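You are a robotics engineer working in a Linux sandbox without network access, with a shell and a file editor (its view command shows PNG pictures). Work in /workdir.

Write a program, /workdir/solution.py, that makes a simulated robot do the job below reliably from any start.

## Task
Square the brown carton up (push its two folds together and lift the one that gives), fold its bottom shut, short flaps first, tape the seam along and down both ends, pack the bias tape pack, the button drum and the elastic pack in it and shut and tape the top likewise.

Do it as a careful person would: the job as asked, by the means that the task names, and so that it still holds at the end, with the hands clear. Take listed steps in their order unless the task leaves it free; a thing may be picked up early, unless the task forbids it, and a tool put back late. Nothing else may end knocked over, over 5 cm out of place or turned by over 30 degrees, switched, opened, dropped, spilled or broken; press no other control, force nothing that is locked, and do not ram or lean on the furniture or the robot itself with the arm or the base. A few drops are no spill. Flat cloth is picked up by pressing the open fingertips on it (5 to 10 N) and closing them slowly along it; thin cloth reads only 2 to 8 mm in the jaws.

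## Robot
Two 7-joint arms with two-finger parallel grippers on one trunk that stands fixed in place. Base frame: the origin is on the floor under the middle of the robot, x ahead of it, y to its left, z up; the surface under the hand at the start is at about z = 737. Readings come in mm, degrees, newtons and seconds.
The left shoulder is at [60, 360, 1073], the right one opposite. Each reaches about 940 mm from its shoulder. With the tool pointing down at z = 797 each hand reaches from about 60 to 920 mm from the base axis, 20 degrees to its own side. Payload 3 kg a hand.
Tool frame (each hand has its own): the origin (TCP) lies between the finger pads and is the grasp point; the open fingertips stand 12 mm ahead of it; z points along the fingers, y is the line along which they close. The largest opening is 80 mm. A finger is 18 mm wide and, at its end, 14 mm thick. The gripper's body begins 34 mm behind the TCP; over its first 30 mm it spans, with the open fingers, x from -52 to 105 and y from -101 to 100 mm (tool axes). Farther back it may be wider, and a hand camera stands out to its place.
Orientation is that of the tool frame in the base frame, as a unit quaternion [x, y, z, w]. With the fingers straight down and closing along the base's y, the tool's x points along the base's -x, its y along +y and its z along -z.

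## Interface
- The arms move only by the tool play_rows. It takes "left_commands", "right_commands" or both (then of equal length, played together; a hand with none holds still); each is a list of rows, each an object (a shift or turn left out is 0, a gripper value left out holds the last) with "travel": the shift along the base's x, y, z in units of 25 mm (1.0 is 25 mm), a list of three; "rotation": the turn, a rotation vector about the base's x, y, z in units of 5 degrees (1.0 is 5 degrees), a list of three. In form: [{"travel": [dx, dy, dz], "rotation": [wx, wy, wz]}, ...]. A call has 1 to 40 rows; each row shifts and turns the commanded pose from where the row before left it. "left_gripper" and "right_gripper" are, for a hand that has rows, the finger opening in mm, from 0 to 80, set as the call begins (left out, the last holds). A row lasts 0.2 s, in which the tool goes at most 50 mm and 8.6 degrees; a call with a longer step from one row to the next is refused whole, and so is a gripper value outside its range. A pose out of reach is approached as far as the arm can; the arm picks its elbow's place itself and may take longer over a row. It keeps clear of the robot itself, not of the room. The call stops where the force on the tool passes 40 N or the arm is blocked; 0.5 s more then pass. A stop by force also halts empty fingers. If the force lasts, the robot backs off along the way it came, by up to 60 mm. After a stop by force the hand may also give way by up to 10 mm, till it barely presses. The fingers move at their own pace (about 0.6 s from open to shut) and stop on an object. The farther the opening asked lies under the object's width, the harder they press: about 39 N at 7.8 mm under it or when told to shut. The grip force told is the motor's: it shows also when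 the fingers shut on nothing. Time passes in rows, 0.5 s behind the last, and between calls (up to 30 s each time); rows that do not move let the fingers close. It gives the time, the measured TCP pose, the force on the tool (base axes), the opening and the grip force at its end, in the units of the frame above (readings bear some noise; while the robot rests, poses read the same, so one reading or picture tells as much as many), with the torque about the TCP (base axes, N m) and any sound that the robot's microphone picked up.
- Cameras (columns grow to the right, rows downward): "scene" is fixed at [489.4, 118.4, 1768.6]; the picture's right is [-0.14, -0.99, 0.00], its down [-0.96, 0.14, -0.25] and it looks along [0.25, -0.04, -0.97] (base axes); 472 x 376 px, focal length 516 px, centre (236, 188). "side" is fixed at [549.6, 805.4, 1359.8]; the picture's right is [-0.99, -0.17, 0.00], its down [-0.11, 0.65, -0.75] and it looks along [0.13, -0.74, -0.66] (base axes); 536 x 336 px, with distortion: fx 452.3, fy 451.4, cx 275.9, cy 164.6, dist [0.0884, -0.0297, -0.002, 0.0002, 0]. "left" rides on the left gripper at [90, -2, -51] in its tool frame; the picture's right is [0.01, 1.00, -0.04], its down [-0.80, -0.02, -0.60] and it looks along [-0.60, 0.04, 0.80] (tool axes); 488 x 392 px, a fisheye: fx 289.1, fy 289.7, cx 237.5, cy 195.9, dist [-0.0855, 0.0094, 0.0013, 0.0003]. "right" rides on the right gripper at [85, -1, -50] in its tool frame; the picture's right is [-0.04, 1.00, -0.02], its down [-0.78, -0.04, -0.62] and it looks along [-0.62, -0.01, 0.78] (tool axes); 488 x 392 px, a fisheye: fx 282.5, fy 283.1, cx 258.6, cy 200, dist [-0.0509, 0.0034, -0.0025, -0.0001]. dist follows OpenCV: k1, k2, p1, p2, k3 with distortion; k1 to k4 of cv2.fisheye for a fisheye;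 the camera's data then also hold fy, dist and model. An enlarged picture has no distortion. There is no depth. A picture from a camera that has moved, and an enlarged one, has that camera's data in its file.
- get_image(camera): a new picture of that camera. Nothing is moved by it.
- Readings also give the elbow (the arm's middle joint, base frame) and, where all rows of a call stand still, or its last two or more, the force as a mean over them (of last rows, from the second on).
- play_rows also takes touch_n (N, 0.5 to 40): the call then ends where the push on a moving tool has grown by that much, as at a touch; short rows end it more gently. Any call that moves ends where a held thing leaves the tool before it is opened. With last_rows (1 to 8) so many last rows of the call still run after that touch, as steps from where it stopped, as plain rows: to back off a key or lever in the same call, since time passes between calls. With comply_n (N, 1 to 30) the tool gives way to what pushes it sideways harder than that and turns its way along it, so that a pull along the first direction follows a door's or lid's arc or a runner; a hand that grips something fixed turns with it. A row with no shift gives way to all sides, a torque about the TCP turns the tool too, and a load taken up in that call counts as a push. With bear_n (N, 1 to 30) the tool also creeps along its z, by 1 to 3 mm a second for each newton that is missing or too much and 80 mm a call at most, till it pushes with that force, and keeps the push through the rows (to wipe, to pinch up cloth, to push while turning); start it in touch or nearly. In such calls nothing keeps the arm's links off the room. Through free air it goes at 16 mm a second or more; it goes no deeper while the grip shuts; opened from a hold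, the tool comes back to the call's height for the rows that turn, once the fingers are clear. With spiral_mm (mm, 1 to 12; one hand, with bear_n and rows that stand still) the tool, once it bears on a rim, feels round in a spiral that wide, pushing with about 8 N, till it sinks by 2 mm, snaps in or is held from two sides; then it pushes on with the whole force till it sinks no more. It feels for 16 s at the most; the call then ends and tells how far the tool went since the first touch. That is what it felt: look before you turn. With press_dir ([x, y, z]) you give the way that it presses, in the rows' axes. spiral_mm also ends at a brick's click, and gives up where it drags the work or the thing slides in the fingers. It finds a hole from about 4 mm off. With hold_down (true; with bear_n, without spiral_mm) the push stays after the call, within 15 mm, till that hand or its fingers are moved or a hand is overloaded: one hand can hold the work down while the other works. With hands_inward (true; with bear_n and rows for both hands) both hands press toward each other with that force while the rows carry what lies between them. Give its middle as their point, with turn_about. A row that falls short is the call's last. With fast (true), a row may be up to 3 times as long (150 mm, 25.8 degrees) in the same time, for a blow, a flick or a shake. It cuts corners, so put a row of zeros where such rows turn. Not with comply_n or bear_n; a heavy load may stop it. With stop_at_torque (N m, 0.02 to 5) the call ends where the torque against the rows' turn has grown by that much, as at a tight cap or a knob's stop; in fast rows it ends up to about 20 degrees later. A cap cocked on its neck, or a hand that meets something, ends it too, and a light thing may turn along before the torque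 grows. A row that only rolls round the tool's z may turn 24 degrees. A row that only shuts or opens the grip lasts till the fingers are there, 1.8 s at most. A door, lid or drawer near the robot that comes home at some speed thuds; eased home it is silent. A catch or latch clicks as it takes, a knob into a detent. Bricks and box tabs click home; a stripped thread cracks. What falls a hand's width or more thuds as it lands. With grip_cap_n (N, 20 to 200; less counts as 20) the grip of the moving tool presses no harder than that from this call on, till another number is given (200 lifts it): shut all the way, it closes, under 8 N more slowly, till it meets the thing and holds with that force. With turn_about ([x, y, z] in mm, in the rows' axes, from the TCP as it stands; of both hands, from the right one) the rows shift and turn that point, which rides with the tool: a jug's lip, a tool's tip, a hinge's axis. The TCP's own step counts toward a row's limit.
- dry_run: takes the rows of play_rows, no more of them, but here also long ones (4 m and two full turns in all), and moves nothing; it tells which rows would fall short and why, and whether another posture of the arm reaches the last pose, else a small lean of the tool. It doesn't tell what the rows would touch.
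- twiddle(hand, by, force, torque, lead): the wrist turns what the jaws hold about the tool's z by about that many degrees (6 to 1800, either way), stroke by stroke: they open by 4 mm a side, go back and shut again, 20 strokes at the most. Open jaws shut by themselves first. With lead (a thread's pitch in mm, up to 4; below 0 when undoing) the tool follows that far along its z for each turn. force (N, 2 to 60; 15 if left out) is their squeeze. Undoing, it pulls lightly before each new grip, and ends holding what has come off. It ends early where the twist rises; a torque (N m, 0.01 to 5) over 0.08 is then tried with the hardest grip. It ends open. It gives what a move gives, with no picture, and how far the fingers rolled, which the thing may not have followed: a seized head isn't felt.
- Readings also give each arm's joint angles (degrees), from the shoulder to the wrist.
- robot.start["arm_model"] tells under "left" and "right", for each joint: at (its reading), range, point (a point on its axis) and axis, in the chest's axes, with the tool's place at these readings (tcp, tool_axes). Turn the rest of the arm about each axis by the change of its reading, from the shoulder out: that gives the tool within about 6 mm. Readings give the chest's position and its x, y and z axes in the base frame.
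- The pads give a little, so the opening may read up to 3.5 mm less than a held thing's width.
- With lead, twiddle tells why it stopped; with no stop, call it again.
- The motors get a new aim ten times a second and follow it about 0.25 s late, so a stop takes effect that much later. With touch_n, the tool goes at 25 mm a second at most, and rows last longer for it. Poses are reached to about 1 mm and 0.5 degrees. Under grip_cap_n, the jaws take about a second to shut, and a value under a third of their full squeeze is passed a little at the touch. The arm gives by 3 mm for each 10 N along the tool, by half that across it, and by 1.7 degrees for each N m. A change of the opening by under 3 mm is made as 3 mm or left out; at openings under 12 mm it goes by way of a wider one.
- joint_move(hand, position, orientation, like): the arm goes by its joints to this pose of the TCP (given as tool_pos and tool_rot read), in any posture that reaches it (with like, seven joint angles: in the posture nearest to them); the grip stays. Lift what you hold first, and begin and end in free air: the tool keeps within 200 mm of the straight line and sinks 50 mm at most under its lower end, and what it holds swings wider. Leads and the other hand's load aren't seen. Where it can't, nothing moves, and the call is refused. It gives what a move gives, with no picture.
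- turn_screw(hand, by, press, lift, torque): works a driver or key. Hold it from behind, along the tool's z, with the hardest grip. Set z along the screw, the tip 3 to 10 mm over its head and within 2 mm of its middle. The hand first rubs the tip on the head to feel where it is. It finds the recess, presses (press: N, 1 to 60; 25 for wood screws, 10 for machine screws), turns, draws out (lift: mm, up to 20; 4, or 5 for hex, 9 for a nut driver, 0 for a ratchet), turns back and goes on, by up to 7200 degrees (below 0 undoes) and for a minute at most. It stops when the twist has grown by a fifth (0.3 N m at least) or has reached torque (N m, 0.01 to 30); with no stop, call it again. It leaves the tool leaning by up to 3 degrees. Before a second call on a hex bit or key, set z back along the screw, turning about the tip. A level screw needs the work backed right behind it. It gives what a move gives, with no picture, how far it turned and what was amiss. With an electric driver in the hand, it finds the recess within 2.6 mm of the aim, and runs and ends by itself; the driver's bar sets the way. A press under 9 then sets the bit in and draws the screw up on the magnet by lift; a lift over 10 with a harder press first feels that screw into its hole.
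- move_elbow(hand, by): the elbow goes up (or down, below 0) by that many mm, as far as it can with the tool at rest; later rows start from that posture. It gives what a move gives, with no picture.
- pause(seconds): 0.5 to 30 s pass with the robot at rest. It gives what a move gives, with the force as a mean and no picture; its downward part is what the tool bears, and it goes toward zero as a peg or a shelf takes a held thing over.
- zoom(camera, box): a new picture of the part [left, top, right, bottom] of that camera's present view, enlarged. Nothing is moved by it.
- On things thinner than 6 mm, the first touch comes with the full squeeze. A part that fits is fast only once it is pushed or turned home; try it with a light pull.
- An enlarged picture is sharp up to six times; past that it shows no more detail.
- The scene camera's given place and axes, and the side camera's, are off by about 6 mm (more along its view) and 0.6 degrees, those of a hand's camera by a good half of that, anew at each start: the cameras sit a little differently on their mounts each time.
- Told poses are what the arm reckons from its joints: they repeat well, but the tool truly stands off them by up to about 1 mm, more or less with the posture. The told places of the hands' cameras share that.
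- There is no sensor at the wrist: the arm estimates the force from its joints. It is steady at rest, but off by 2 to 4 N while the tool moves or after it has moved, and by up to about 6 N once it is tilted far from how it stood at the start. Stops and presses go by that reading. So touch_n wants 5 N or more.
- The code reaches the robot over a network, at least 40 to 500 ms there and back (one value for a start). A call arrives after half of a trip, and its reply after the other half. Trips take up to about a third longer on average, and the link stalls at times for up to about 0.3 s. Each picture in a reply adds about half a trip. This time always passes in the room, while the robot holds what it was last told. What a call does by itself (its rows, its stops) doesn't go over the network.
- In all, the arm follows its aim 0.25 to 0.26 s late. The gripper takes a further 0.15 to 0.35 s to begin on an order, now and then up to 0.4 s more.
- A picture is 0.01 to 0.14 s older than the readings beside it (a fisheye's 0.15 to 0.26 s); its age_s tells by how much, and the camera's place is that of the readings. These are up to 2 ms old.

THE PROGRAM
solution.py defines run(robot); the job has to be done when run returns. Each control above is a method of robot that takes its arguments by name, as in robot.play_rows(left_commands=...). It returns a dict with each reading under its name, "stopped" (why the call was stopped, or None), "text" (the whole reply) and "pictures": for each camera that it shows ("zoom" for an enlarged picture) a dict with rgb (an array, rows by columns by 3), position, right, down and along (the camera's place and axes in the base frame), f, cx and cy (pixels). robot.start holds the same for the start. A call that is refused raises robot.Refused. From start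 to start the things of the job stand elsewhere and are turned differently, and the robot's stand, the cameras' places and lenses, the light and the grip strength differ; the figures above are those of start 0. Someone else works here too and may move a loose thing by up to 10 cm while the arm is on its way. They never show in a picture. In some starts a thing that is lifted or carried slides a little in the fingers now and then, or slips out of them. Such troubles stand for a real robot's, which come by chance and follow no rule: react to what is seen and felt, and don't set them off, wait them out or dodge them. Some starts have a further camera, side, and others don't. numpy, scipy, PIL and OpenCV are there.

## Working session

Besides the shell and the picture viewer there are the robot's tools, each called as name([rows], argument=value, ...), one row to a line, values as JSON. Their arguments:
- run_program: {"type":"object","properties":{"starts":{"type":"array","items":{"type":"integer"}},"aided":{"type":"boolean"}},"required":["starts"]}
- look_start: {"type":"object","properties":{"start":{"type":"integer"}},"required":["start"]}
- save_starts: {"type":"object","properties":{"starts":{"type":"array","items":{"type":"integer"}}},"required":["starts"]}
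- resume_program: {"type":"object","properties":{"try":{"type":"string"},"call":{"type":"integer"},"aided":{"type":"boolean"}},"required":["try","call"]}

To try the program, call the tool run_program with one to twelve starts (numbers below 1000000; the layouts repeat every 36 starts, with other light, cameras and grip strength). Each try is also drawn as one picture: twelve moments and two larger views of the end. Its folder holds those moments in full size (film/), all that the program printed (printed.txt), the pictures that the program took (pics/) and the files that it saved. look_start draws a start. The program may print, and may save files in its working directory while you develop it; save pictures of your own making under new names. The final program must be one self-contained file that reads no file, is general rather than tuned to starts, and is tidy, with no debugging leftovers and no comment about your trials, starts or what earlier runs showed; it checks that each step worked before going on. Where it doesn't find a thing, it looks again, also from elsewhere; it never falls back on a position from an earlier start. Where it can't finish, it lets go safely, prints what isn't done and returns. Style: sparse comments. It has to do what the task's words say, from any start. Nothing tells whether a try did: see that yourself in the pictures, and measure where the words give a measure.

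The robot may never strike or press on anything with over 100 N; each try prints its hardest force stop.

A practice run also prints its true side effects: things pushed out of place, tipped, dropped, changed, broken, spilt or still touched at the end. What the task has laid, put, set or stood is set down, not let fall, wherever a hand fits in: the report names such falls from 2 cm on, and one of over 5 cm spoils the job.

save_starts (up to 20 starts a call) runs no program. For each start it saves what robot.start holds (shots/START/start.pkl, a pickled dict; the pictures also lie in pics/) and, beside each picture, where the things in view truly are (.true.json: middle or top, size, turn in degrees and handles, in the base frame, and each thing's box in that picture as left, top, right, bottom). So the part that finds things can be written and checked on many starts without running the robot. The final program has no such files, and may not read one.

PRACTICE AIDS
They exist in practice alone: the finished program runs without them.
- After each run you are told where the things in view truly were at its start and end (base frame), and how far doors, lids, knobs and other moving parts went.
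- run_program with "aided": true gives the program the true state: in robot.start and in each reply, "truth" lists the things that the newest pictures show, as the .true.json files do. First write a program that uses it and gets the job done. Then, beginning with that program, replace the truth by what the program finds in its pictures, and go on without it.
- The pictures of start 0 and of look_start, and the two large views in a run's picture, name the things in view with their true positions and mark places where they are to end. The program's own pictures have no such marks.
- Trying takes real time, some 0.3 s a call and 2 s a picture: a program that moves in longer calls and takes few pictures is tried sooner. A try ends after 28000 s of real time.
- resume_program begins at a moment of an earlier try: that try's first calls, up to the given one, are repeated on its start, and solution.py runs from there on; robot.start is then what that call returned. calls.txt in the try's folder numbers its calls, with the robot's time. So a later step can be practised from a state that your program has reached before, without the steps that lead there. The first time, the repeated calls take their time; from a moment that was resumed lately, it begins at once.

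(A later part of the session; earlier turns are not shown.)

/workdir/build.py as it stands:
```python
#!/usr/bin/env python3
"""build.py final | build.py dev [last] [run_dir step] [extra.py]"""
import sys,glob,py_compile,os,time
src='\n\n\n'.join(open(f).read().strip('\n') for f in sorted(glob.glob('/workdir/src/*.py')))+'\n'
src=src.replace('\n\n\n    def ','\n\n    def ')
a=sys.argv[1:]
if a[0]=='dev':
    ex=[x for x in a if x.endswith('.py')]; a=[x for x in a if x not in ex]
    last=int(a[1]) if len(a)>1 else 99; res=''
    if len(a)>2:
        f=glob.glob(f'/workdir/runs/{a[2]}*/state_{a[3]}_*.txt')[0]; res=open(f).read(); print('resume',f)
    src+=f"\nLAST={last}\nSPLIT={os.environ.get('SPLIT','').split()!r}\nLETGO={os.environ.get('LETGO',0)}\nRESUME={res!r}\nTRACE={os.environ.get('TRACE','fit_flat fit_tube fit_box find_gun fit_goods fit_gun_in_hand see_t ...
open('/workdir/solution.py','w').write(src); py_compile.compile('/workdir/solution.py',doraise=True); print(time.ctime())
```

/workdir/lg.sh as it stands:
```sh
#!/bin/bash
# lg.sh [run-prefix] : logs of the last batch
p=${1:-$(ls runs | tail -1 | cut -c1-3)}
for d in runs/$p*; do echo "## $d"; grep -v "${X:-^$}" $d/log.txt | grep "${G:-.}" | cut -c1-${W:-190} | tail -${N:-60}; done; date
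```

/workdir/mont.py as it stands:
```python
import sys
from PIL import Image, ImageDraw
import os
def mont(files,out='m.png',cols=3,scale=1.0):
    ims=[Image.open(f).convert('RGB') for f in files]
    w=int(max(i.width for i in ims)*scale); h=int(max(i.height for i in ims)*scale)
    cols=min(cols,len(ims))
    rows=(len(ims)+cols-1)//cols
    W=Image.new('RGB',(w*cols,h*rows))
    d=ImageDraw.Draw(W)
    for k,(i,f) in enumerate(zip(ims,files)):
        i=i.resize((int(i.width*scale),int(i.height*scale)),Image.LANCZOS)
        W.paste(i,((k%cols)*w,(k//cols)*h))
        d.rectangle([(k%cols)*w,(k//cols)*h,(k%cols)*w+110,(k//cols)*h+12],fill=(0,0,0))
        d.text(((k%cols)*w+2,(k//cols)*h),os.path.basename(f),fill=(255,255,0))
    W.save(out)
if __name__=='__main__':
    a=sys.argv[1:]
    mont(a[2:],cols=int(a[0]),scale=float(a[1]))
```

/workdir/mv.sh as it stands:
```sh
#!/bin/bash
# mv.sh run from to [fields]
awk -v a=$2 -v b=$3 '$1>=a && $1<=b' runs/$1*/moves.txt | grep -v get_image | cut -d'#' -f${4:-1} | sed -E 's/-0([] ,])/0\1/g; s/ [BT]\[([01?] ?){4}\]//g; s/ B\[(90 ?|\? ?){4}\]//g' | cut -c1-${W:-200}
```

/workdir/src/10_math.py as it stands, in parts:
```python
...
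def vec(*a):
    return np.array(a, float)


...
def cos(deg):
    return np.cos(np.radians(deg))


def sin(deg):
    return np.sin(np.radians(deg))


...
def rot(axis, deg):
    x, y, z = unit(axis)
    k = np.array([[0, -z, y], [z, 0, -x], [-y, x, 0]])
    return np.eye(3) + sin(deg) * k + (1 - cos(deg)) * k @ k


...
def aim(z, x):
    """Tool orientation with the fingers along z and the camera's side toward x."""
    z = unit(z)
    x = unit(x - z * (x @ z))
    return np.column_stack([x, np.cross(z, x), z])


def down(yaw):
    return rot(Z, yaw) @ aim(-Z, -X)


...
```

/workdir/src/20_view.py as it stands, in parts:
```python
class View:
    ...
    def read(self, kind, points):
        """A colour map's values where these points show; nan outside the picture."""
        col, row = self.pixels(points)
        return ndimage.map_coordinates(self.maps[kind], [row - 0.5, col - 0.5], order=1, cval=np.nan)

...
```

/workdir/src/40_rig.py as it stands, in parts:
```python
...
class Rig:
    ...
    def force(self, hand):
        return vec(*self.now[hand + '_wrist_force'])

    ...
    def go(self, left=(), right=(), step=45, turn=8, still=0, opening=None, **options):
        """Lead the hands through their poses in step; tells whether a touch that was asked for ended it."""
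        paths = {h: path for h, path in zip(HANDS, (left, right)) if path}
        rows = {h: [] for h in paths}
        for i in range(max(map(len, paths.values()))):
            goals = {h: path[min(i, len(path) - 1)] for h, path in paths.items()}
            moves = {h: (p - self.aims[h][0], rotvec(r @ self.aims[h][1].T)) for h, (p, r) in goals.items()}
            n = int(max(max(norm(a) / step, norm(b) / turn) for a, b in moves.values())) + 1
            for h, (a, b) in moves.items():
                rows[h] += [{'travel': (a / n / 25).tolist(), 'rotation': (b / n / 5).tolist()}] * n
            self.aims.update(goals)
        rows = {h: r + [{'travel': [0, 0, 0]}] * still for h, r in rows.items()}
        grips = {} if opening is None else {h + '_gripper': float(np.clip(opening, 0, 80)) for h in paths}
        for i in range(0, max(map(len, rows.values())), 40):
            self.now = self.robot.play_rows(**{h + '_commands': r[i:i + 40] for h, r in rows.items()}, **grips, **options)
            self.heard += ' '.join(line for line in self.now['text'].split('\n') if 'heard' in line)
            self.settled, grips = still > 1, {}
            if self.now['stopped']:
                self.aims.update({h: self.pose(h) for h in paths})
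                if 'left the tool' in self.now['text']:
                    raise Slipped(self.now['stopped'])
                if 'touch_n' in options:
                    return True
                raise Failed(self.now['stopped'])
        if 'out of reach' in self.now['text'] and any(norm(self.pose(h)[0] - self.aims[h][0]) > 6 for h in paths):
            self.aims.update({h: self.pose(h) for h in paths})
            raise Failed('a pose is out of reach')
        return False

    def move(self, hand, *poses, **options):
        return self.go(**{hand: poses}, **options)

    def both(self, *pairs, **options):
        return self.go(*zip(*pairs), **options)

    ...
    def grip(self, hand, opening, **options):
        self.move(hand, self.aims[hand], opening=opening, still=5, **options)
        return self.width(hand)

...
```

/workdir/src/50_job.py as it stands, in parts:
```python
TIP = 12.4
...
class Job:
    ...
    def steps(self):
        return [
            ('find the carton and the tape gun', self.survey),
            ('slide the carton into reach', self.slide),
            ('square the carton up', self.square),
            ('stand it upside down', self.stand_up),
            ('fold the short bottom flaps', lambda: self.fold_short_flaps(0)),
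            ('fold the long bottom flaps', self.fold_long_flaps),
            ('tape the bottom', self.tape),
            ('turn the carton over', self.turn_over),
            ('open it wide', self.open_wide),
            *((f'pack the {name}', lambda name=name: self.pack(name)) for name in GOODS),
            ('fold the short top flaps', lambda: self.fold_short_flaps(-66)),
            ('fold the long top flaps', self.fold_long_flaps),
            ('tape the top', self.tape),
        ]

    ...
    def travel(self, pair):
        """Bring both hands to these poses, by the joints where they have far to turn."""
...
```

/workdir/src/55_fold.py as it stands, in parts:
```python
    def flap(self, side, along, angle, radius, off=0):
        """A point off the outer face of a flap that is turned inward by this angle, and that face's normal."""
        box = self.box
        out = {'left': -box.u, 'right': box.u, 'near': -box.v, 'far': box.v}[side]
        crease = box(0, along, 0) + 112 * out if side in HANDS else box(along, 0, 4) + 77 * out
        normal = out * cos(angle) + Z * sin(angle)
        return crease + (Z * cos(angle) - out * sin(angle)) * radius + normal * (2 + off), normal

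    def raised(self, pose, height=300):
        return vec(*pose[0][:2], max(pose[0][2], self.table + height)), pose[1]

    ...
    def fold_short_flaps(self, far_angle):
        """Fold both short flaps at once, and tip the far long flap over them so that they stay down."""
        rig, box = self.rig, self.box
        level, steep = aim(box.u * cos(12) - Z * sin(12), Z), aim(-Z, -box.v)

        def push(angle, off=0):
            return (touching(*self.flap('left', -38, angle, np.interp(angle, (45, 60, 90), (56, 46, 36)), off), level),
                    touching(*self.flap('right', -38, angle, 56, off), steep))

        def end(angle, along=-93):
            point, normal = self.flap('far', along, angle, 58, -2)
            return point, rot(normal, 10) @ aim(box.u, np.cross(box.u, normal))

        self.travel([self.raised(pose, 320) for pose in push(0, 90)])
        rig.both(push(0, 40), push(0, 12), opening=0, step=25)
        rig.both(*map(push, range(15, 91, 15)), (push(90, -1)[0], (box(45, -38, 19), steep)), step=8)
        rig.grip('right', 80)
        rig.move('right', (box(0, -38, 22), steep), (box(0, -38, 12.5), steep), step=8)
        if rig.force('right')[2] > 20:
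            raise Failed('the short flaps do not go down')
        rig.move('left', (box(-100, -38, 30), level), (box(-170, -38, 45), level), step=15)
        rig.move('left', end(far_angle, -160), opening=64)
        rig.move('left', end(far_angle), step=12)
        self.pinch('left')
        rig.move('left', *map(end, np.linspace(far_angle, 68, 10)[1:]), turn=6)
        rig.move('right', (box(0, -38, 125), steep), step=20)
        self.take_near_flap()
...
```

resume_program(try="036_start37", call=84, aided=true)

```text
start 37: the program ran to its end; ended at 183 s after 23 calls; force stops 1, the hardest at 63 N; side effects: post carton left bottom is still touched; post carton front bottom is still touched; picture: runs/037_start37/film.png
truly, at the start (base frame, mm): brown carton middle [611.0, 144.0, 749.0], turned -97.0 degrees; bias tape pack middle [610.0, -323.0, 774.0], turned -122.0 degrees; brown carton inside top [567.0, 149.0, 825.0], turned -97.0 degrees; button drum middle [553.0, -251.0, 775.0], turned 112.0 degrees; elastic pack middle [667.0, -256.0, 773.0], turned 54.0 degrees; red tape gun middle [578.0, 400.0, 776.0], turned 20.0 degrees; brown carton left wall middle [615.0, 178.0, 755.0], turned to 2.0 degrees (shut 90.0, open 0.0); brown carton left bottom flap middle [531.0, 188.0, 755.0], turned to 0.0 degrees (shut 90.0, open 0.0); brown carton left top flap middle [700.0, 169.0, 755.0], turned to 0.0 degrees (shut 90.0, open 0.0); brown carton front bottom flap middle [523.0, 154.0, 749.0], turned to 0.0 degrees (shut 90.0, open 0.0); brown carton front top flap middle [700.0, 133.0, 749.0], turned to 0.0 degrees (shut 90.0, open 0.0); order board middle [614.0, -286.0, 753.0], turned -92.0 degrees; brown carton back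 wall middle [594.0, -5.0, 758.0], turned to 178.0 degrees (shut 90.0, open 0.0); brown carton back bottom flap middle [506.0, 5.0, 758.0], turned to 0.0 degrees (shut 90.0, open 0.0); carton leaflet middle [874.0, 40.0, 880.0], turned -100.0 degrees; small yellow t-shirt middle [473.0, -529.0, 797.0], its own corners (two of the hem, then the upper outer ends) [[484.0, -608.0, 767.0], [470.0, -536.0, 767.0], [568.0, -473.0, 767.0], [401.0, -590.0, 767.0]], the middle of its top edge [490.0, -444.0, 771.0], 20% lying open
truly, at the end (base frame, mm): brown carton middle [365.0, 29.0, 893.0], turned -93.0 degrees; bias tape pack middle [610.0, -323.0, 774.0], turned -122.0 degrees; brown carton inside top [444.0, 34.0, 933.0], turned -93.0 degrees; button drum middle [553.0, -251.0, 775.0], turned 112.0 degrees; elastic pack middle [667.0, -256.0, 773.0], turned 54.0 degrees; brown carton front bottom flap middle [373.0, 48.0, 980.0], turned to 2.9 degrees (shut 90.0, open 0.0); brown carton left wall middle [444.0, 116.0, 869.0], turned to 75.5 degrees (shut 90.0, open 0.0); brown carton left bottom flap middle [454.0, 146.0, 946.0], turned to -22.2 degrees (shut 90.0, open 0.0); brown carton back bottom flap middle [522.0, 2.0, 979.0], turned to -6.2 degrees (shut 90.0, open 0.0); brown carton back wall middle [512.0, -16.0, 893.0], turned to 104.5 degrees (shut 90.0, open 0.0); brown carton left top flap middle [438.0, 98.0, 787.0], turned to 0.0 degrees (shut 90.0, open 0.0); brown carton right bottom flap middle [444.0, -67.0, 990.0], turned to 31.1 degrees (shut 90.0, open 0.0); brown carton front top flap middle [360.0, 11.0, 807.0], turned to 1.2 degrees (shut 90.0, open 0.0); brown carton right wall middle [433.0, -102.0, 917.0], turned to 75.5 degrees (shut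 90.0, open 0.0); brown carton back top flap middle [505.0, -35.0, 807.0], turned to 0.6 degrees (shut 90.0, open 0.0); brown carton right top flap middle [427.0, -120.0, 834.0], turned to -0.1 degrees (shut 90.0, open 0.0)
truly, parts that move: brown carton left wall turns from 90 (shut) to 0 (open) degrees: 2 at the start, 2 to 133.3 on the way, 75.5 at the end; brown carton left bottom flap turns from 90 (shut) to 0 (open) degrees: 0 at the start, -28.7 to 15.6 on the way, -22.2 at the end; brown carton left top flap turns from 90 (shut) to 0 (open) degrees: 0 at the start, 0 to 0 on the way, 0 at the end; brown carton front bottom flap turns from 90 (shut) to 0 (open) degrees: 0 at the start, 0 to 3.9 on the way, 2.9 at the end; brown carton front top flap turns from 90 (shut) to 0 (open) degrees: 0 at the start, 0 to 1.5 on the way, 1.2 at the end; brown carton back wall turns from 90 (shut) to 0 (open) degrees: 178 at the start, 46.7 to 178 on the way, 104.5 at the end; brown carton back bottom flap turns from 90 (shut) to 0 (open) degrees: 0 at the start, -6.4 to 0 on the way, -6.2 at the end; brown carton back top flap turns from 90 (shut) to 0 (open) degrees: 0 at the start, -0.3 to 2.4 on the way, 0.6 at the end
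```

```bash
cd /workdir && ./lg.sh 037; ./mv.sh 037 80 115 | sed 's/fold_short_flaps//; s/ T\[[^]]*\]//'
```

```text
## runs/037_start37
[104 182s] FAILED 4 fold the short bottom flaps Failed('the fingers missed the flap') W76 B[-22 31 3 -6] T[0 -0 1 1] box 438,6,893 y-93 t93 pinch:794 < fold_short_flaps:819 < <lambda>:554
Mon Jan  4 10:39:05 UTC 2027
85  L 432,289,1067 F0,-1,-2 w40 R 470,-165,1047 F2,-2,-1 w40 W88 box 466,72,873 y-90 t90  
86  L 432,288,1067 F-1,-1,-2 w40 R 426,-146,1067 F2,0,0 w40 W88 box 466,72,873 y-90 t90  
87  L 432,238,970 F-1,-1,-1 w0 R 426,-96,988 F2,-1,0 w0 W88 box 466,72,873 y-90 t90  
88  L 432,210,970 F0,0,0 w0 R 427,-69,988 F2,-2,-2 w0 W88 box 466,72,873 y-90 t90  
89  L 432,183,980 F0,5,0 w0 R 427,-43,986 F2,-7,-2 w0 W88 B[12 16 0 0] box 467,69,878 y-91 t90  
90  L 431,168,981 F-1,5,0 w0 R 427,-30,981 F2,-7,-1 w0 W89 B[13 44 0 0] box 465,56,878 y-91 t91  
91  L 431,155,973 F-1,3,0 w0 R 428,-17,974 F1,-2,-1 w0 W89 B[11 58 0 0] box 467,39,874 y-90 t90  
92  L 431,156,959 F-2,5,7 w0 R 428,-7,963 F2,-2,2 w0 W89 B[16 68 0 0] box 467,38,873 y-90 t90  
93  L 431,155,945 F0,3,4 w0 R 427,-1,949 F3,-3,1 w0 W88 B[10 78 0 0] box 467,32,873 y-90 t90  
94  L 431,156,933 F0,-1,-1 w0 R 428,15,934 F2,-2,1 w0 W87 B[3 52 0 0] box 467,28,873 y-89 t90  
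95  L 431,156,932 F-1,0,-1 w0 R 428,26,940 F2,-3,1 w0 W86 B[3 46 0 0] box 467,28,873 y-89 t90  
96  L 431,156,932 F-1,0,0 w0 R 428,26,940 F2,-2,2 w79 W86 B[0 46 0 0] box 464,17,873 y-86 t90  
97  L 431,158,932 F-2,4,-3 w0 R 429,69,941 F3,-7,0 w80 W86 B[-29 51 0 -1] box 462,20,882 y-86 t91  
98  L 431,158,932 F-1,3,-4 w0 R 429,71,933 F3,-5,2 w80 W85 B[-26 41 0 -1] box 464,8,900 y-85 t92  
99  L 431,173,949 F0,4,-6 w0 R 429,70,933 F2,-6,2 w80 W84 B[-23 38 0 -1] box 464,11,895 y-85 t92  
100  L 432,241,965 F-1,-1,-2 w0 R 429,70,933 F1,-2,1 w80 W84 B[-22 37 0 -2] box 465,12,894 y-85 t92  
101  L 547,228,982 F-1,0,-2 w64 R 429,70,933 F0,-1,1 w80 W84 B[-21 36 0 -2] box 464,12,894 y-85 t92  
102  L 546,164,982 F2,6,-1 w64 R 430,69,933 F1,-6,2 w80 W75 B[-23 31 4 -6] box 438,6,893 y-92 t93  
103 pinch L 545,162,982 F0,0,-1 w0 R 429,71,934 F1,-1,3 w80 W76 B[-22 31 3 -6] box 439,7,893 y-93 t93  
104 pinch L 546,162,982 F2,0,0 w40 R 428,71,933 F-1,-2,3 w80 W76 B[-22 31 3 -6] box 438,6,893 y-93 t93  
```

```bash
cd /workdir && python3 - <<'E'
s=open('src/55_fold.py').read()
a=s.index('        """Fold both short flaps at once'); b=s.index("        if rig.force('right')[2] > 20:")
s=s[:a]+'''        """Fold each short flap against the other hand, and tip the far long flap over them so that they stay down."""
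        rig, box = self.rig, self.box
        level, steep = aim(box.u * cos(12) - Z * sin(12), Z), aim(-Z, -box.v)

        def left(angle, radius, off=0):
            return self.flap('left', -38, angle, radius, off)[0] - level @ vec(-9, 0, 12), level

        def right(angle, radius, off=0):
            return self.flap('right', -38, angle, radius, off)[0] + box.u * 33.5 + Z * TIP, steep

        def end(angle, along=-93):
            point, normal = self.flap('far', along, angle, 58, -2)
            return point, rot(normal, 10) @ aim(box.u, np.cross(box.u, normal))

        self.travel([self.raised(left(0, 0, 90), 320), self.raised(right(0, 0, 90), 320)])
        rig.both((left(0, 0, 40), right(0, 62, 40)), (left(0, 0, 10), right(0, 62, 12)), opening=(0, 40), step=25)
        rig.both(*((left(0, 0, 3), right(*p)) for p in ((0, 62), (15, 60), (30, 58), (45, 58), (60, 60), (75, 62), (90, 62, -5))), step=8)
        rig.move('left', left(0, 10, 14), left(0, 62, 14), step=20)
        rig.move('left', *(left(*p) for p in ((0, 62), (15, 59), (30, 56), (45, 50), (60, 42), (75, 36), (90, 33, -1))), step=8)
        rig.move('right', (box(80, -38, 19), steep), (box(35, -38, 20), steep), step=8)
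        rig.grip('right', 80)
        rig.move('right', (box(0, -38, 22), steep), (box(0, -38, 12.5), steep), step=8)
'''+s[b:]
open('src/55_fold.py','w').write(s)
s=open('src/40_rig.py').read()
s=s.replace("{h + '_gripper': float(np.clip(opening, 0, 80)) for h in paths}","{h + '_gripper': float(w) for h, w in zip(paths, np.clip(opening, (0, 0), 80))}")
open('src/40_rig.py','w').write(s)
E
SPLIT="fold_short_flaps" ./build.py dev 7 036 4
```

```text
resume /workdir/runs/036_start37/state_4_84.txt
Mon Jan  4 10:39:45 2027
```

resume_program(try="036_start37", call=84, aided=true)

```text
start 37: the program ran to its end; ended at 229 s after 55 calls; force stops 1, the hardest at 45 N; side effects: post carton back bottom is still touched; post carton front bottom is still touched; picture: runs/038_start37/film.png
truly, at the start (base frame, mm): brown carton middle [611.0, 144.0, 749.0], turned -97.0 degrees; bias tape pack middle [610.0, -323.0, 774.0], turned -122.0 degrees; brown carton inside top [567.0, 149.0, 825.0], turned -97.0 degrees; button drum middle [553.0, -251.0, 775.0], turned 112.0 degrees; elastic pack middle [667.0, -256.0, 773.0], turned 54.0 degrees; red tape gun middle [578.0, 400.0, 776.0], turned 20.0 degrees; brown carton left wall middle [615.0, 178.0, 755.0], turned to 2.0 degrees (shut 90.0, open 0.0); brown carton left bottom flap middle [531.0, 188.0, 755.0], turned to 0.0 degrees (shut 90.0, open 0.0); brown carton left top flap middle [700.0, 169.0, 755.0], turned to 0.0 degrees (shut 90.0, open 0.0); brown carton front bottom flap middle [523.0, 154.0, 749.0], turned to 0.0 degrees (shut 90.0, open 0.0); brown carton front top flap middle [700.0, 133.0, 749.0], turned to 0.0 degrees (shut 90.0, open 0.0); order board middle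 [614.0, -286.0, 753.0], turned -92.0 degrees; brown carton back wall middle [594.0, -5.0, 758.0], turned to 178.0 degrees (shut 90.0, open 0.0); brown carton back bottom flap middle [506.0, 5.0, 758.0], turned to 0.0 degrees (shut 90.0, open 0.0); carton leaflet middle [874.0, 40.0, 880.0], turned -100.0 degrees; small yellow t-shirt middle [473.0, -529.0, 797.0], its own corners (two of the hem, then the upper outer ends) [[484.0, -608.0, 767.0], [470.0, -536.0, 767.0], [568.0, -473.0, 767.0], [401.0, -590.0, 767.0]], the middle of its top edge [490.0, -444.0, 771.0], 20% lying open
truly, at the end (base frame, mm): brown carton middle [543.0, -51.0, 873.0], turned 13.0 degrees; bias tape pack middle [610.0, -323.0, 774.0], turned -122.0 degrees; brown carton inside top [525.0, 24.0, 918.0], turned 13.0 degrees; button drum middle [553.0, -251.0, 775.0], turned 112.0 degrees; elastic pack middle [667.0, -256.0, 773.0], turned 54.0 degrees; brown carton back bottom flap middle [519.0, 78.0, 955.0], turned to 36.9 degrees (shut 90.0, open 0.0); brown carton front bottom flap middle [542.0, -50.0, 962.0], turned to 2.5 degrees (shut 90.0, open 0.0); brown carton back wall middle [514.0, 100.0, 873.0], turned to 92.5 degrees (shut 90.0, open 0.0); brown carton left bottom flap middle [457.0, 6.0, 925.0], turned to 82.3 degrees (shut 90.0, open 0.0); brown carton right bottom flap middle [600.0, 42.0, 921.0], turned to 88.3 degrees (shut 90.0, open 0.0); brown carton left wall middle [419.0, -1.0, 873.0], turned to 87.5 degrees (shut 90.0, open 0.0); brown carton right wall middle [637.0, 50.0, 873.0], turned to 87.5 degrees (shut 90.0, open 0.0); brown carton back top flap middle [514.0, 99.0, 785.0], turned to 1.0 degrees (shut 90.0, open 0.0); brown carton left top flap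 middle [419.0, -1.0, 789.0], turned to 0.0 degrees (shut 90.0, open 0.0); brown carton front top flap middle [543.0, -51.0, 785.0], turned to 0.9 degrees (shut 90.0, open 0.0); brown carton right top flap middle [637.0, 50.0, 789.0], turned to -0.1 degrees (shut 90.0, open 0.0)
truly, parts that move: brown carton left wall turns from 90 (shut) to 0 (open) degrees: 2 at the start, 2 to 88.1 on the way, 87.5 at the end; brown carton left bottom flap turns from 90 (shut) to 0 (open) degrees: 0 at the start, 0 to 90.5 on the way, 82.3 at the end; brown carton left top flap turns from 90 (shut) to 0 (open) degrees: 0 at the start, 0 to 0 on the way, 0 at the end; brown carton front bottom flap turns from 90 (shut) to 0 (open) degrees: 0 at the start, -0.1 to 2.5 on the way, 2.5 at the end; brown carton front top flap turns from 90 (shut) to 0 (open) degrees: 0 at the start, 0 to 1.3 on the way, 0.9 at the end; brown carton back wall turns from 90 (shut) to 0 (open) degrees: 178 at the start, 91.9 to 178 on the way, 92.5 at the end; brown carton back bottom flap turns from 90 (shut) to 0 (open) degrees: 0 at the start, -0.5 to 64.4 on the way, 36.9 at the end; brown carton right bottom flap turns from 90 (shut) to 0 (open) degrees: -0.1 at the start, -0.1 to 90.5 on the way, 88.3 at the end
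```

```bash
cd /workdir && ./lg.sh 038; ./mv.sh 038 88 175 | sed -E 's/fold_(short|long)_flaps//; s/ T\[[^]]*\]//; s/ t90//'
```

```text
## runs/038_start37
[132 217s] done 4 fold the short bottom flaps W88 B[81 88 -0 33] T[0 -0 0 1] box 467,79,873 y-91 t90 
[136 228s] >> fold_long_flaps stopped in row 17 (left hand): the force on the tool passed its limit at 45 N 
[136 228s] FAILED 5 fold the long bottom flaps Failed('stopped in row 17 (left hand): the force on the tool passed its limit at 45 N (the readings are from after the stop); the commanded pos
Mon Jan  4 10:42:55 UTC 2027
88  L 431,204,930 F0,1,0 w0 R 427,-89,994 F1,-1,-1 w40 W88 box 466,72,873 y-90  
89  L 431,198,931 F0,2,0 w0 R 427,-77,994 F0,-2,-1 w40 W86 B[0 2 0 0] box 466,68,873 y-90  
90  L 431,198,931 F0,3,0 w0 R 428,-62,992 F2,-6,2 w39 W86 B[1 14 0 0] box 466,68,873 y-90  
91  L 431,198,931 F0,3,-1 w0 R 429,-48,985 F1,-5,3 w39 W86 B[1 28 0 0] box 466,68,873 y-90  
92  L 431,198,931 F0,3,0 w0 R 428,-36,977 F3,-3,5 w40 W86 B[1 43 0 0] box 466,68,873 y-91  
93  L 431,198,931 F0,3,0 w0 R 429,-25,965 F2,-4,1 w39 W87 B[2 58 0 0] box 466,69,873 y-91  
94  L 431,199,931 F0,4,-1 w0 R 429,-17,951 F2,-5,3 w39 W87 B[2 74 0 0] box 466,70,873 y-91  
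95  L 431,199,931 F0,4,-1 w0 R 429,-13,934 F1,-4,10 w40 W87 B[2 90 0 0] box 466,70,873 y-91  
96  L 431,208,941 F-2,-1,-2 w0 R 429,-13,934 F1,-4,10 w40 W87 B[1 90 0 0] box 466,70,873 y-91  
97  L 432,208,993 F0,-1,-2 w0 R 429,-13,934 F1,-4,10 w40 W87 B[1 90 0 0] box 466,70,873 y-91  
98  L 431,194,993 F-1,2,1 w0 R 429,-13,934 F1,-3,10 w40 W87 B[4 90 0 0] box 466,70,873 y-91  
99  L 431,180,989 F-2,3,2 w0 R 429,-13,934 F2,-4,10 w40 W88 B[15 90 0 0] box 466,70,873 y-91  
100  L 431,166,982 F0,3,5 w0 R 429,-13,934 F2,-3,10 w40 W88 B[31 90 0 0] box 466,70,873 y-91  
101  L 430,158,969 F-1,2,7 w0 R 429,-13,934 F1,-3,11 w40 W88 B[45 90 0 0] box 466,70,873 y-91  
102  L 430,157,954 F-2,2,3 w0 R 429,-13,934 F1,-4,11 w40 W88 B[60 90 0 0] box 466,70,873 y-91  
103  L 430,159,943 F0,2,4 w0 R 429,-13,934 F1,-4,11 w40 W88 B[74 90 0 0] box 466,70,873 y-91  
104  L 431,159,933 F0,0,3 w0 R 429,-13,934 F1,-4,11 w40 W87 B[90 90 0 0] box 466,70,873 y-91  
105  L 431,159,933 F0,0,2 w0 R 428,-9,940 F2,-2,0 w40 W87 B[90 85 0 0] box 466,70,873 y-91  
106  L 431,159,933 F0,1,2 w0 R 429,35,941 F2,-2,2 w40 W87 B[90 82 0 0] box 466,77,873 y-91  
107  L 431,159,933 F0,1,2 w0 R 429,36,941 F1,0,2 w80 W87 B[90 78 0 0] box 466,72,873 y-90  
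108  L 431,159,933 F0,1,1 w0 R 429,70,943 F1,0,0 w80 W87 B[90 82 0 0] box 466,79,873 y-91  
109  L 431,159,933 F0,1,1 w0 R 429,71,934 F1,1,2 w80 W87 B[90 90 0 0] box 466,79,873 y-91  
110  L 431,170,949 F0,-1,-1 w0 R 429,71,934 F1,0,4 w80 W87 B[90 90 0 0] box 466,79,873 y-91  
111  L 431,240,964 F-1,-1,1 w0 R 429,71,934 F0,-1,4 w80 W87 B[90 90 0 0] box 466,79,873 y-91  
112  L 547,229,982 F-1,0,-1 w64 R 429,71,934 F-1,-1,4 w80 W87 B[90 90 0 0] box 466,79,873 y-91  
113  L 545,162,982 F0,0,-1 w64 R 429,71,934 F0,0,2 w80 W87 B[90 90 0 0] box 466,79,873 y-91  
114 pinch L 545,161,982 F0,0,-1 w3 R 430,71,934 F1,0,2 w80 W87 B[90 90 0 0] box 466,78,873 y-91  
115  L 538,161,981 F-1,-2,2 w3 R 430,71,934 F1,-1,2 w80 W87 B[90 90 0 7] box 466,78,873 y-91  
116  L 531,162,980 F1,-2,1 w3 R 429,71,934 F0,-1,2 w80 W87 B[90 90 0 14] box 466,79,873 y-91  
117  L 524,162,978 F1,-1,2 w4 R 429,71,934 F-1,0,3 w80 W87 B[90 90 0 21] box 466,79,873 y-91  
118  L 516,162,975 F-2,1,4 w3 R 429,71,934 F1,0,2 w80 W88 B[90 90 0 29] box 466,79,873 y-91  
119  L 510,162,970 F0,0,4 w3 R 429,71,934 F1,0,2 w80 W88 B[90 90 0 36] box 466,79,873 y-91  
120  L 504,162,966 F-2,-1,6 w3 R 429,71,934 F1,0,2 w80 W88 B[90 90 0 44] box 466,79,873 y-91  
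121  L 499,162,960 F-1,0,3 w3 R 430,71,935 F1,0,2 w80 W88 B[90 90 0 52] box 466,79,873 y-91  
122  L 495,162,953 F-2,0,5 w3 R 430,71,935 F2,0,2 w80 W88 B[90 90 0 60] box 467,79,873 y-91  
123  L 492,162,949 F0,-1,12 w4 R 429,71,934 F1,0,2 w80 W88 B[90 90 0 64] box 466,79,873 y-91  
124  L 492,162,949 F0,-1,12 w4 R 429,70,1046 F0,-1,-1 w80 W88 B[87 89 0 64] box 466,79,873 y-91  
125 take_near_flap L 492,162,949 F0,0,12 w4 R 390,26,1040 F2,0,0 w44 W88 B[87 89 0 64] box 466,79,874 y-91  
126 take_near_flap L 492,162,949 F0,-1,11 w4 R 389,26,986 F2,-1,0 w44 W88 B[87 89 0 64] box 466,79,874 y-91  
127 pinch L 492,162,949 F0,0,12 w4 R 390,26,987 F1,-1,0 w3 W87 B[87 89 0 64] box 466,79,874 y-91  
128  L 498,163,957 F-1,0,1 w3 R 390,26,987 F2,0,0 w3 W88 B[86 89 0 55] box 468,79,874 y-91  
129  L 508,162,968 F-2,0,1 w3 R 390,26,987 F2,-2,0 w3 W88 B[83 88 0 40] box 468,79,874 y-91  
130  L 508,162,968 F-2,-1,0 w50 R 390,26,987 F2,-2,0 w3 W88 B[82 88 0 34] box 468,79,874 y-91  
131  L 510,229,969 F0,-2,-1 w50 R 390,26,987 F2,-2,0 w3 W88 B[82 88 0 33] box 468,79,874 y-91  
132  L 549,328,1047 F-1,-2,-2 w50 R 390,26,987 F1,-2,-1 w3 W88 B[81 88 0 33] box 467,79,873 y-91  
133 tow L 548,328,1047 F-1,-1,-1 w50 R 588,-18,987 F3,-2,0 w3 W87 B[81 88 0 33] box 521,48,874 y10  
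134  L 456,268,1047 F-1,0,0 w50 R 588,-18,987 F2,-1,-1 w3 W87 B[81 88 0 33] box 521,48,874 y10  
135  L 472,175,979 F-3,1,-1 w0 R 588,-19,987 F2,-2,-2 w3 W87 B[81 88 0 33] box 521,48,874 y10  
136  L 488,86,963 F-4,8,3 w0 R 598,-36,987 F7,-8,-1 w4 W88 B[82 88 2 36] box 528,24,874 y13 stopped in row 17 (left hand): the force on the tool passed its limit at 45 N  
```

```bash
cd /workdir && grep -l "long(" exp/*.py; cat exp/e20.py exp/e21.py; grep -n "def \|^[A-Z]" mock.py kin.py | cut -c1-150
```

```text
exp/e11.py
exp/e12.py
def run(robot):
    b=Bot(robot); c=V(563.6,110.8,910); v=rot(Z,100)@X; u=np.cross(v,Z)
    def B(a,bb,w): return c+u*a+v*bb+Z*w
    RB=zx(-v*sn(35)-Z*cs(35),-u)
    def back(a,r=45,off=0):
        d=Z*cs(a)-v*sn(a); n=v*cs(a)+Z*sn(a); return touch_at(B(-35,77,4)+d*r+n*(2+off),n,RB),RB
    b.mv('left',*back(25,45,50),g=0); b.mv('left',[back(30),back(50),back(70),back(90),back(90,45,-10)],step=8); b.st('back'); print(b.q('left'))
    b.mv('right',g=80,still=4); b.st('open'); b.pic('left')
    d=unit(u-v); RH=zx(-Z*cs(30)-d*sn(30),d)
    def near(a,r=55,off=0):
        d=Z*cs(a)+v*sn(a); n=-v*cs(a)+Z*sn(a); return tip_at(B(17,-77,4)+d*r+n*(2+off),n,RH,80,-v),RH
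    b.mv('right',*near(0,60,15))
    for a in ((0,58),(20,56),(40,54),(60,52),(80,50),(90,48,-9)):
        b.mv('right',*near(*a),step=8); b.st(a)
    b.pic('right'); b.pic('left')
    b.by('left',v*40+Z*40,step=15); b.st('left off'); b.pic('right')
    R=down(12); P=V(816,498,737+33)+rot(Z,12)@V(-42,-18,0)
    b.mv('left',[(B(0,220,60),RB),(P+Z*120,R)],g=50); b.mv('left',P,step=20); b.mv('left',g=0,still=5); print(b.w('left'))
    b.mv('left',P+Z*150,step=25); b.mv('left',V(600,420,1100),down(10),step=25); print(b.q('left'))
    b.pic('side'); b.st('ready'); print(b.q('left'),b.q('right'))
    cc,uu=boxc(b); c[:2]=cc[:2]; u=unit(uu*V(1,1,0)); v=np.cross(Z,u); print(c,u*100)
    A=np.array([u,v,Z])
    def st(t):
        print(t,'roller',A@(b.pos('left')+b.R('left')@ROLLER-c),'F',A@b.F('left'),'M%.2f'%(b.M('left')@v),'FR',A@b.F('right'),b.w('left'),'box',A@(V(*b.T['brown carton']['centre'])-c))
    def g(a,w,phi,vv=0): return gunpose(B(a,vv,w),phi,v)
    b.mv('left',[g(-160,26,60,120),g(-150,-14,85),g(-140,-50,85)],step=20,still=2); st('near'); print(b.q('left')); b.pic('side')
    for p in ((-120,-50,85),(-120,-20,85),(-120,3,85),(-119,12,85),(-114,18,90),(-100,18,95),(-95,14,100),(-70,13,100),(-50,13,100)):
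        b.mv('left',*g(*p),step=6,still=2); st(p)
    print(b.q('left'),b.q('right')); b.pic('side'); b.pic('scene')
    b.by('right',Z*25,step=15); b.st('off')
    RS=zx(-Z*cs(35)+v*sn(35),-v); P=touch_at(B(30,-56,6),Z,RS)
    b.mv('right',P+Z*18,RS); b.mv('right',P-Z*9,step=5); b.st('side'); b.pic('side'); b.pic('right')
    for p in ((-10,13,100),(40,13,95),(80,13,90),(108,14,80),(108,14,60),(110,15,40),(118,12,40),(121,4,40),(120,-10,40),(120,-30,40),(120,-50,40)):
        b.mv('left',*g(*p),step=8,turn=5,still=2); st(p)
    b.st(''); b.pic('side'); b.pic('right'); b.pic('scene'); print(b.q('left'),b.q('right'))
    for p in ((124,-55,50),(130,-62,60),(135,-70,70),(138,-80,80),(145,-90,85),(170,-80,85),(220,0,85)):
        b.mv('left',*g(*p),step=8,turn=5,still=2); st(p)
    b.pic('scene'); b.pic('side'); print(b.q('left'),b.q('right'))
def run(robot):
    b=Bot(robot); c=V(568.5,103.5,910); u=unit(V(98,20.1,0)); v=np.cross(Z,u)
    def B(a,bb,w): return c+u*a+v*bb+Z*w
    A=np.array([u,v,Z])
    def st(t):
        print(t,'roller',A@(b.pos('left')+b.R('left')@ROLLER-c),'F',A@b.F('left'),'M%.2f'%(b.M('left')@v),'FR',A@b.F('right'),b.w('left'))
    def g(a,w,phi,vv=0): return gunpose(B(a,vv,w),phi,v)
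    for p in ((108,14,60),(110,15,40),(120,17,40),(131,14,38),(133,0,38),(130,-8,38),(122,-10,38),(122,-30,38),(122,-50,38)):
        b.mv('left',*g(*p),step=8,turn=5,still=2); st(p)
    b.st(''); b.pic('side'); b.pic('left'); b.pic('scene'); print(b.q('left'),b.q('right'))
    for p in ((124,-55,50),(130,-62,60),(135,-70,70),(138,-80,80),(145,-90,85),(170,-80,85),(220,0,85)):
        b.mv('left',*g(*p),step=8,turn=5,still=2); st(p); hzoom(b,'left',B(114,0,-50),70)
    b.by('right',Z*30); b.mv('left',[g(160,60,60,150),(V(700,450,1000),down(10))])
    b.mv('right',B(100,0,120),zx(-Z,u)); b.mv('right',B(140,0,30),zx(-Z,u)); b.pic('right'); hzoom(b,'right',B(114,0,-30),90)
    b.mv('right',B(100,-200,120),zx(-Z,u)); b.mv('right',B(-100,-100,120),zx(-Z,-v));  b.mv('right',B(-150,0,50),zx(-Z,-u)); b.pic('right'); hzoom(b,'right',B(-114,0,-30),90)
mock.py:6:S=pickle.load(open('shots/0/start.pkl','rb'))
mock.py:9:    def __init__(s):
mock.py:11:    def reply(s,stop=None):
mock.py:15:    def where(s):
mock.py:21:    def note(s,k,v,x):
mock.py:24:    def play_rows(s,**k):
mock.py:42:    def joint_move(s,hand,position,orientation,like):
mock.py:46:    def pause(s,seconds): return s.reply()
mock.py:47:def trial(lay,fold,tape,gun=(700,480,10),board=(700,-200)):
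kin.py:4:X,Y,Z=np.eye(3)
kin.py:5:def V(*a): return np.array(a,float)
kin.py:6:def unit(v): v=np.asarray(v,float); return v/np.linalg.norm(v)
kin.py:8:def rot(axis,deg):
kin.py:11:DOWN=np.diag([-1.,1,-1])
kin.py:12:def down(yaw): return rot(Z,yaw)@DOWN
kin.py:13:def rv(R): return np.degrees(Rot.from_matrix(R).as_rotvec())
kin.py:14:def frame(z,y):
kin.py:16:def zx(z,x):
kin.py:18:AM=pickle.load(open('/workdir/shots/0/start.pkl','rb'))['arm_model']
kin.py:19:C=V(0,0,1073)
kin.py:21:def fk(h,q):
kin.py:27:def ik(h,P,R,q,it=30):
kin.py:37:def track(h,poses,q=None,show=True):
kin.py:46:def cs(d): return np.cos(np.radians(d))
kin.py:47:def sn(d): return np.sin(np.radians(d))
kin.py:48:def spheres(h,q):
kin.py:50:    def cap(a,b,r,n=4):
kin.py:60:def gap(A,B): return (np.linalg.norm(A[:,None,:3]-B[None,:,:3],axis=2)-A[:,None,3]-B[None,:,3]).min()
kin.py:61:def gunsph(P,R): 
kin.py:64:def ikp(h,P,R,q7=0,q3=0):
```

```bash
cd /workdir && ls runs/038_start37/pics runs/038_start37/film | tr '\n' ' '; python3 mont.py 3 1 $(ls runs/038_start37/pics/*.png | tail -3)
```

```text
runs/038_start37/film: 00_150s.png 01_158s.png 02_167s.png 03_167s.png 04_176s.png 05_186s.png 06_196s.png 07_207s.png 08_221s.png 09_221s.png 10_228s.png 11_229s.png  runs/038_start37/pics: 108_right.json 108_right.png 168_scene.json 168_scene.png 169_left.json 169_left.png 170_right.json 170_right.png 
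```

View /workdir/m.png

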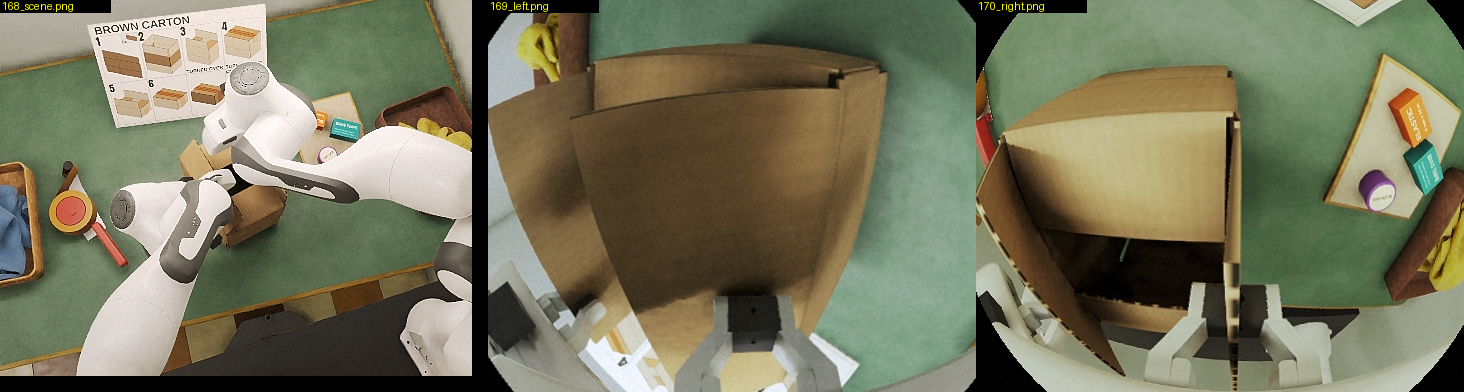

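```bash
cd /workdir && cat exp/e19.py; sed -n 48,66p kin.py; sed -n 8,75p mock.py; python3 mont.py 2 1 runs/038_start37/film/1[01]*
```

```text
def run(robot):
    b=Bot(robot); c=V(564.5,128.5,910); u=rot(Z,11.1)@X; v=np.cross(Z,u)
    def B(a,bb,w): return c+u*a+v*bb+Z*w
    A=np.array([u,v,Z])
    def st(t):
        print(t,'roller',A@(b.pos('left')+b.R('left')@ROLLER-c),'F',A@b.F('left'),'M%.2f'%(b.M('left')@v),'FR',A@b.F('right'),b.w('left'),'box',A@(V(*b.T['brown carton']['centre'])-c))
    def g(a,w,phi,vv=0): return gunpose(B(a,vv,w),phi,v)
    b.mv('left',[g(-160,46,60,120),g(-145,36,85),g(-140,-50,85)],step=20,still=2); st('near'); print(b.q('left')); b.pic('side')
    for p in ((-120,-50,85),(-120,-20,85),(-120,3,85),(-119,12,85),(-114,18,90),(-100,18,95),(-95,14,100),(-70,13,100),(-50,13,100)):
        b.mv('left',*g(*p),step=6,still=2); st(p)
    print(b.q('left'),b.q('right')); b.pic('side'); b.pic('scene')
    b.by('right',Z*30,step=15,g=54); b.st('off')
    RS=zx(-Z*cs(35)+v*sn(35),-v); P=touch_at(B(20,-56,6),Z,RS)
    b.mv('right',B(70,-90,60),RS,g=60); b.mv('right',P+Z*12,step=20); b.mv('right',P-Z*9,step=4); b.st('side'); b.pic('side'); b.pic('right')
    for p in ((-10,13,100),(40,13,95),(80,13,90),(108,14,80),(108,14,60),(110,15,40),(118,12,40),(121,4,40),(120,-10,40),(120,-30,40),(120,-50,40)):
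        b.mv('left',*g(*p),step=8,turn=5,still=2); st(p)
    b.st(''); b.pic('side'); b.pic('right'); b.pic('scene'); print(b.q('left'),b.q('right'))
    for p in ((124,-55,50),(130,-62,60),(135,-70,70),(138,-80,80),(145,-90,85),(170,-80,85),(220,0,85)):
        b.mv('left',*g(*p),step=8,turn=5,still=2); st(p)
    b.pic('scene'); b.pic('side'); print(b.q('left'),b.q('right'))
def spheres(h,q):
    P,R,ax,pt=fk(h,q); S=[]
    def cap(a,b,r,n=4):
        for t in np.linspace(0,1,n): S.append(np.r_[a+(b-a)*t,r])
    cap(pt[0]-ax[1]*75,pt[0]+ax[1]*75,70,3); cap(pt[0],pt[0]-Z*330,70)
    cap(pt[0],pt[0]+(pt[2]-pt[0])*.8,62,5); cap(pt[3]-ax[3]*60,pt[3]+ax[3]*60,65,3)
    d=ax[4]*np.sign(ax[4]@(pt[4]-pt[3])); cap(pt[4]-d*320,pt[4]-d*200,62,3)
    for s in (-1,1): cap(pt[4]-d*180+s*ax[5]*40,pt[4]+s*ax[5]*80,48,4)
    cap(pt[4],P-R[:,2]*207,52,2); cap(P-R[:,2]*225,P-R[:,2]*140,48,3)
    for z in (-57,-90): cap(P+R@V(0,-82,z),P+R@V(0,82,z),24,6)
    S.append(np.r_[P+R@V(90,0,-68),25]); S.append(np.r_[P+R@V(-40,0,-65),22]); cap(P,P-R[:,2]*25,18,2)
    return np.array(S)
def gap(A,B): return (np.linalg.norm(A[:,None,:3]-B[None,:,:3],axis=2)-A[:,None,3]-B[None,:,3]).min()
def gunsph(P,R): 
    g=lambda x,y,r:np.r_[P+R@V(-(x+42),y+18,4),r]
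    return np.array([g(x,-18,16) for x in range(-140,-20,25)]+[g(38+28*cs(a),8+28*sn(a),31) for a in range(0,360,45)]+[g(120,-40,29)])
def ikp(h,P,R,q7=0,q3=0):
    q=V(10,20,q3,110,0,60,q7); lo,hi=np.array(AM[h]['range']).T
    for _ in range(80):
    class Refused(Exception): pass
    def __init__(s):
        s.start=S; s.q={h:np.array(S[h+'_joint angles']) for h in HANDS}; s.c={h:kin.fk(h,s.q[h])[:2] for h in HANDS}; s.w={h:80 for h in HANDS}; s.t=0; s.bad={}; s.n=0
    def reply(s,stop=None):
        r={'stopped':stop,'text':''}; s.t+=.8; s.n+=1
        for h in HANDS: r.update({h+'_tool_pos':s.c[h][0],h+'_tool_rot':Rotation.from_matrix(s.c[h][1]).as_quat(),h+'_wrist_force':Y*(15 if h=='left' else -15),h+'_grip_width':s.w[h],h+'_ft_torque':[0,0,0]})
        return r
    def where(s):
        f=sys._getframe(1); o=[]
        while f:
            if isinstance(f.f_locals.get('self'),Job): o.append('%s:%d'%(f.f_code.co_name,f.f_lineno))
            f=f.f_back
        return o[0] if not o[0].startswith(('travel','insist','roll','veer','squeeze')) else o[1]
    def note(s,k,v,x):
        k=(s.where(),k)
        if k not in s.bad or v<s.bad[k][0]: s.bad[k]=(round(v),x)
    def play_rows(s,**k):
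        hs=[h for h in HANDS if h+'_commands' in k]; n=len(k[hs[0]+'_commands']); assert n<=40
        for h in hs:
            if h+'_gripper' in k: s.w[h]=k[h+'_gripper'] or {'pin':3.3,'fet':22,'pic':44}.get(s.where()[:3],0)
        for i in range(n):
            s.t+=.2
            for h in hs:
                r=k[h+'_commands'][i]; d=np.array(r['travel'])*25; w=np.array(r.get('rotation',[0,0,0]))*5.; assert norm(d)<=50 and norm(w)<=8.6
                s.c[h]=(s.c[h][0]+d,Rotation.from_rotvec(np.radians(w)).as_matrix()@s.c[h][1])
                if i%2 and i<n-1: continue
                s.q[h],e=kin.ik(h,*s.c[h],s.q[h],6); lo,hi=np.array(kin.AM[h]['range']).T; lo[3]=22; m=np.minimum(s.q[h]-lo,hi-s.q[h])
                if e>3: s.note(h+' reach',-e,s.q[h])
                elif m.min()<12: s.note(h+' j%d'%(m.argmin()+1),m.min(),s.q[h])
            if i%3==0 or i==n-1:
                g=kin.gap(*(kin.spheres(h,s.q[h]) for h in HANDS))
                if g<3: s.note('gap',g,'')
        if s.where().startswith('feel'): h=hs[0]; s.c[h]=(vec(*s.c[h][0][:2],740+12.4+(10.5 if s.w[h]==0 else 0)),s.c[h][1]); return s.reply('touch')
        return s.reply()
    def joint_move(s,hand,position,orientation,like):
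        s.c[hand]=(np.array(position),Rotation.from_quat(orientation).as_matrix()); s.q[hand],e=kin.ik(hand,*s.c[hand],like); s.t+=3
        if e>3: s.note(hand+' jm',-e,like)
        return s.reply()
    def pause(s,seconds): return s.reply()
def trial(lay,fold,tape,gun=(700,480,10),board=(700,-200)):
    m=Mock(); j=Job(m); G=globals(); j.rig.look=lambda c:None
    j.lay_at=j.flat=Frame(*lay,740); j.fold_at=Frame(*fold,-90,740); j.tape_at=Frame(*tape,10,740); j.gun=Frame(*gun,740)
    j.bench=object.__new__(Bench); j.bench.gaps=np.full(PLAN.shape[:2],99.); j.bench.edge=250; j.bench.slope=0
    G.update(fit_flat=lambda v,g:g,fit_tube=lambda v,g:(g,77),fit_box=lambda v,g,*a:(g,0),find_gun=lambda *a:j.gun,spot_goods=lambda *a:1,
      fit_goods=lambda v,n,s:(Frame(board[0]+{'bi':0,'bu':-45,'el':45}[n[:2]],board[1]+{'bi':-45}.get(n[:2],45),40,751),1.05))
    if 'stubs' in G: stubs(j)
    j.overview()
    for name,step in j.steps()[1:]: step()
    print('##',lay,fold,tape,'t',round(m.t),'calls',m.n)
    for k,v in m.bad.items(): print('  ',*k,*v)
if __name__=='__main__':
    for a in eval(sys.argv[1]) if len(sys.argv)>1 else [((485,60,-90),(470,110),(560,110))]: trial(*a)
```

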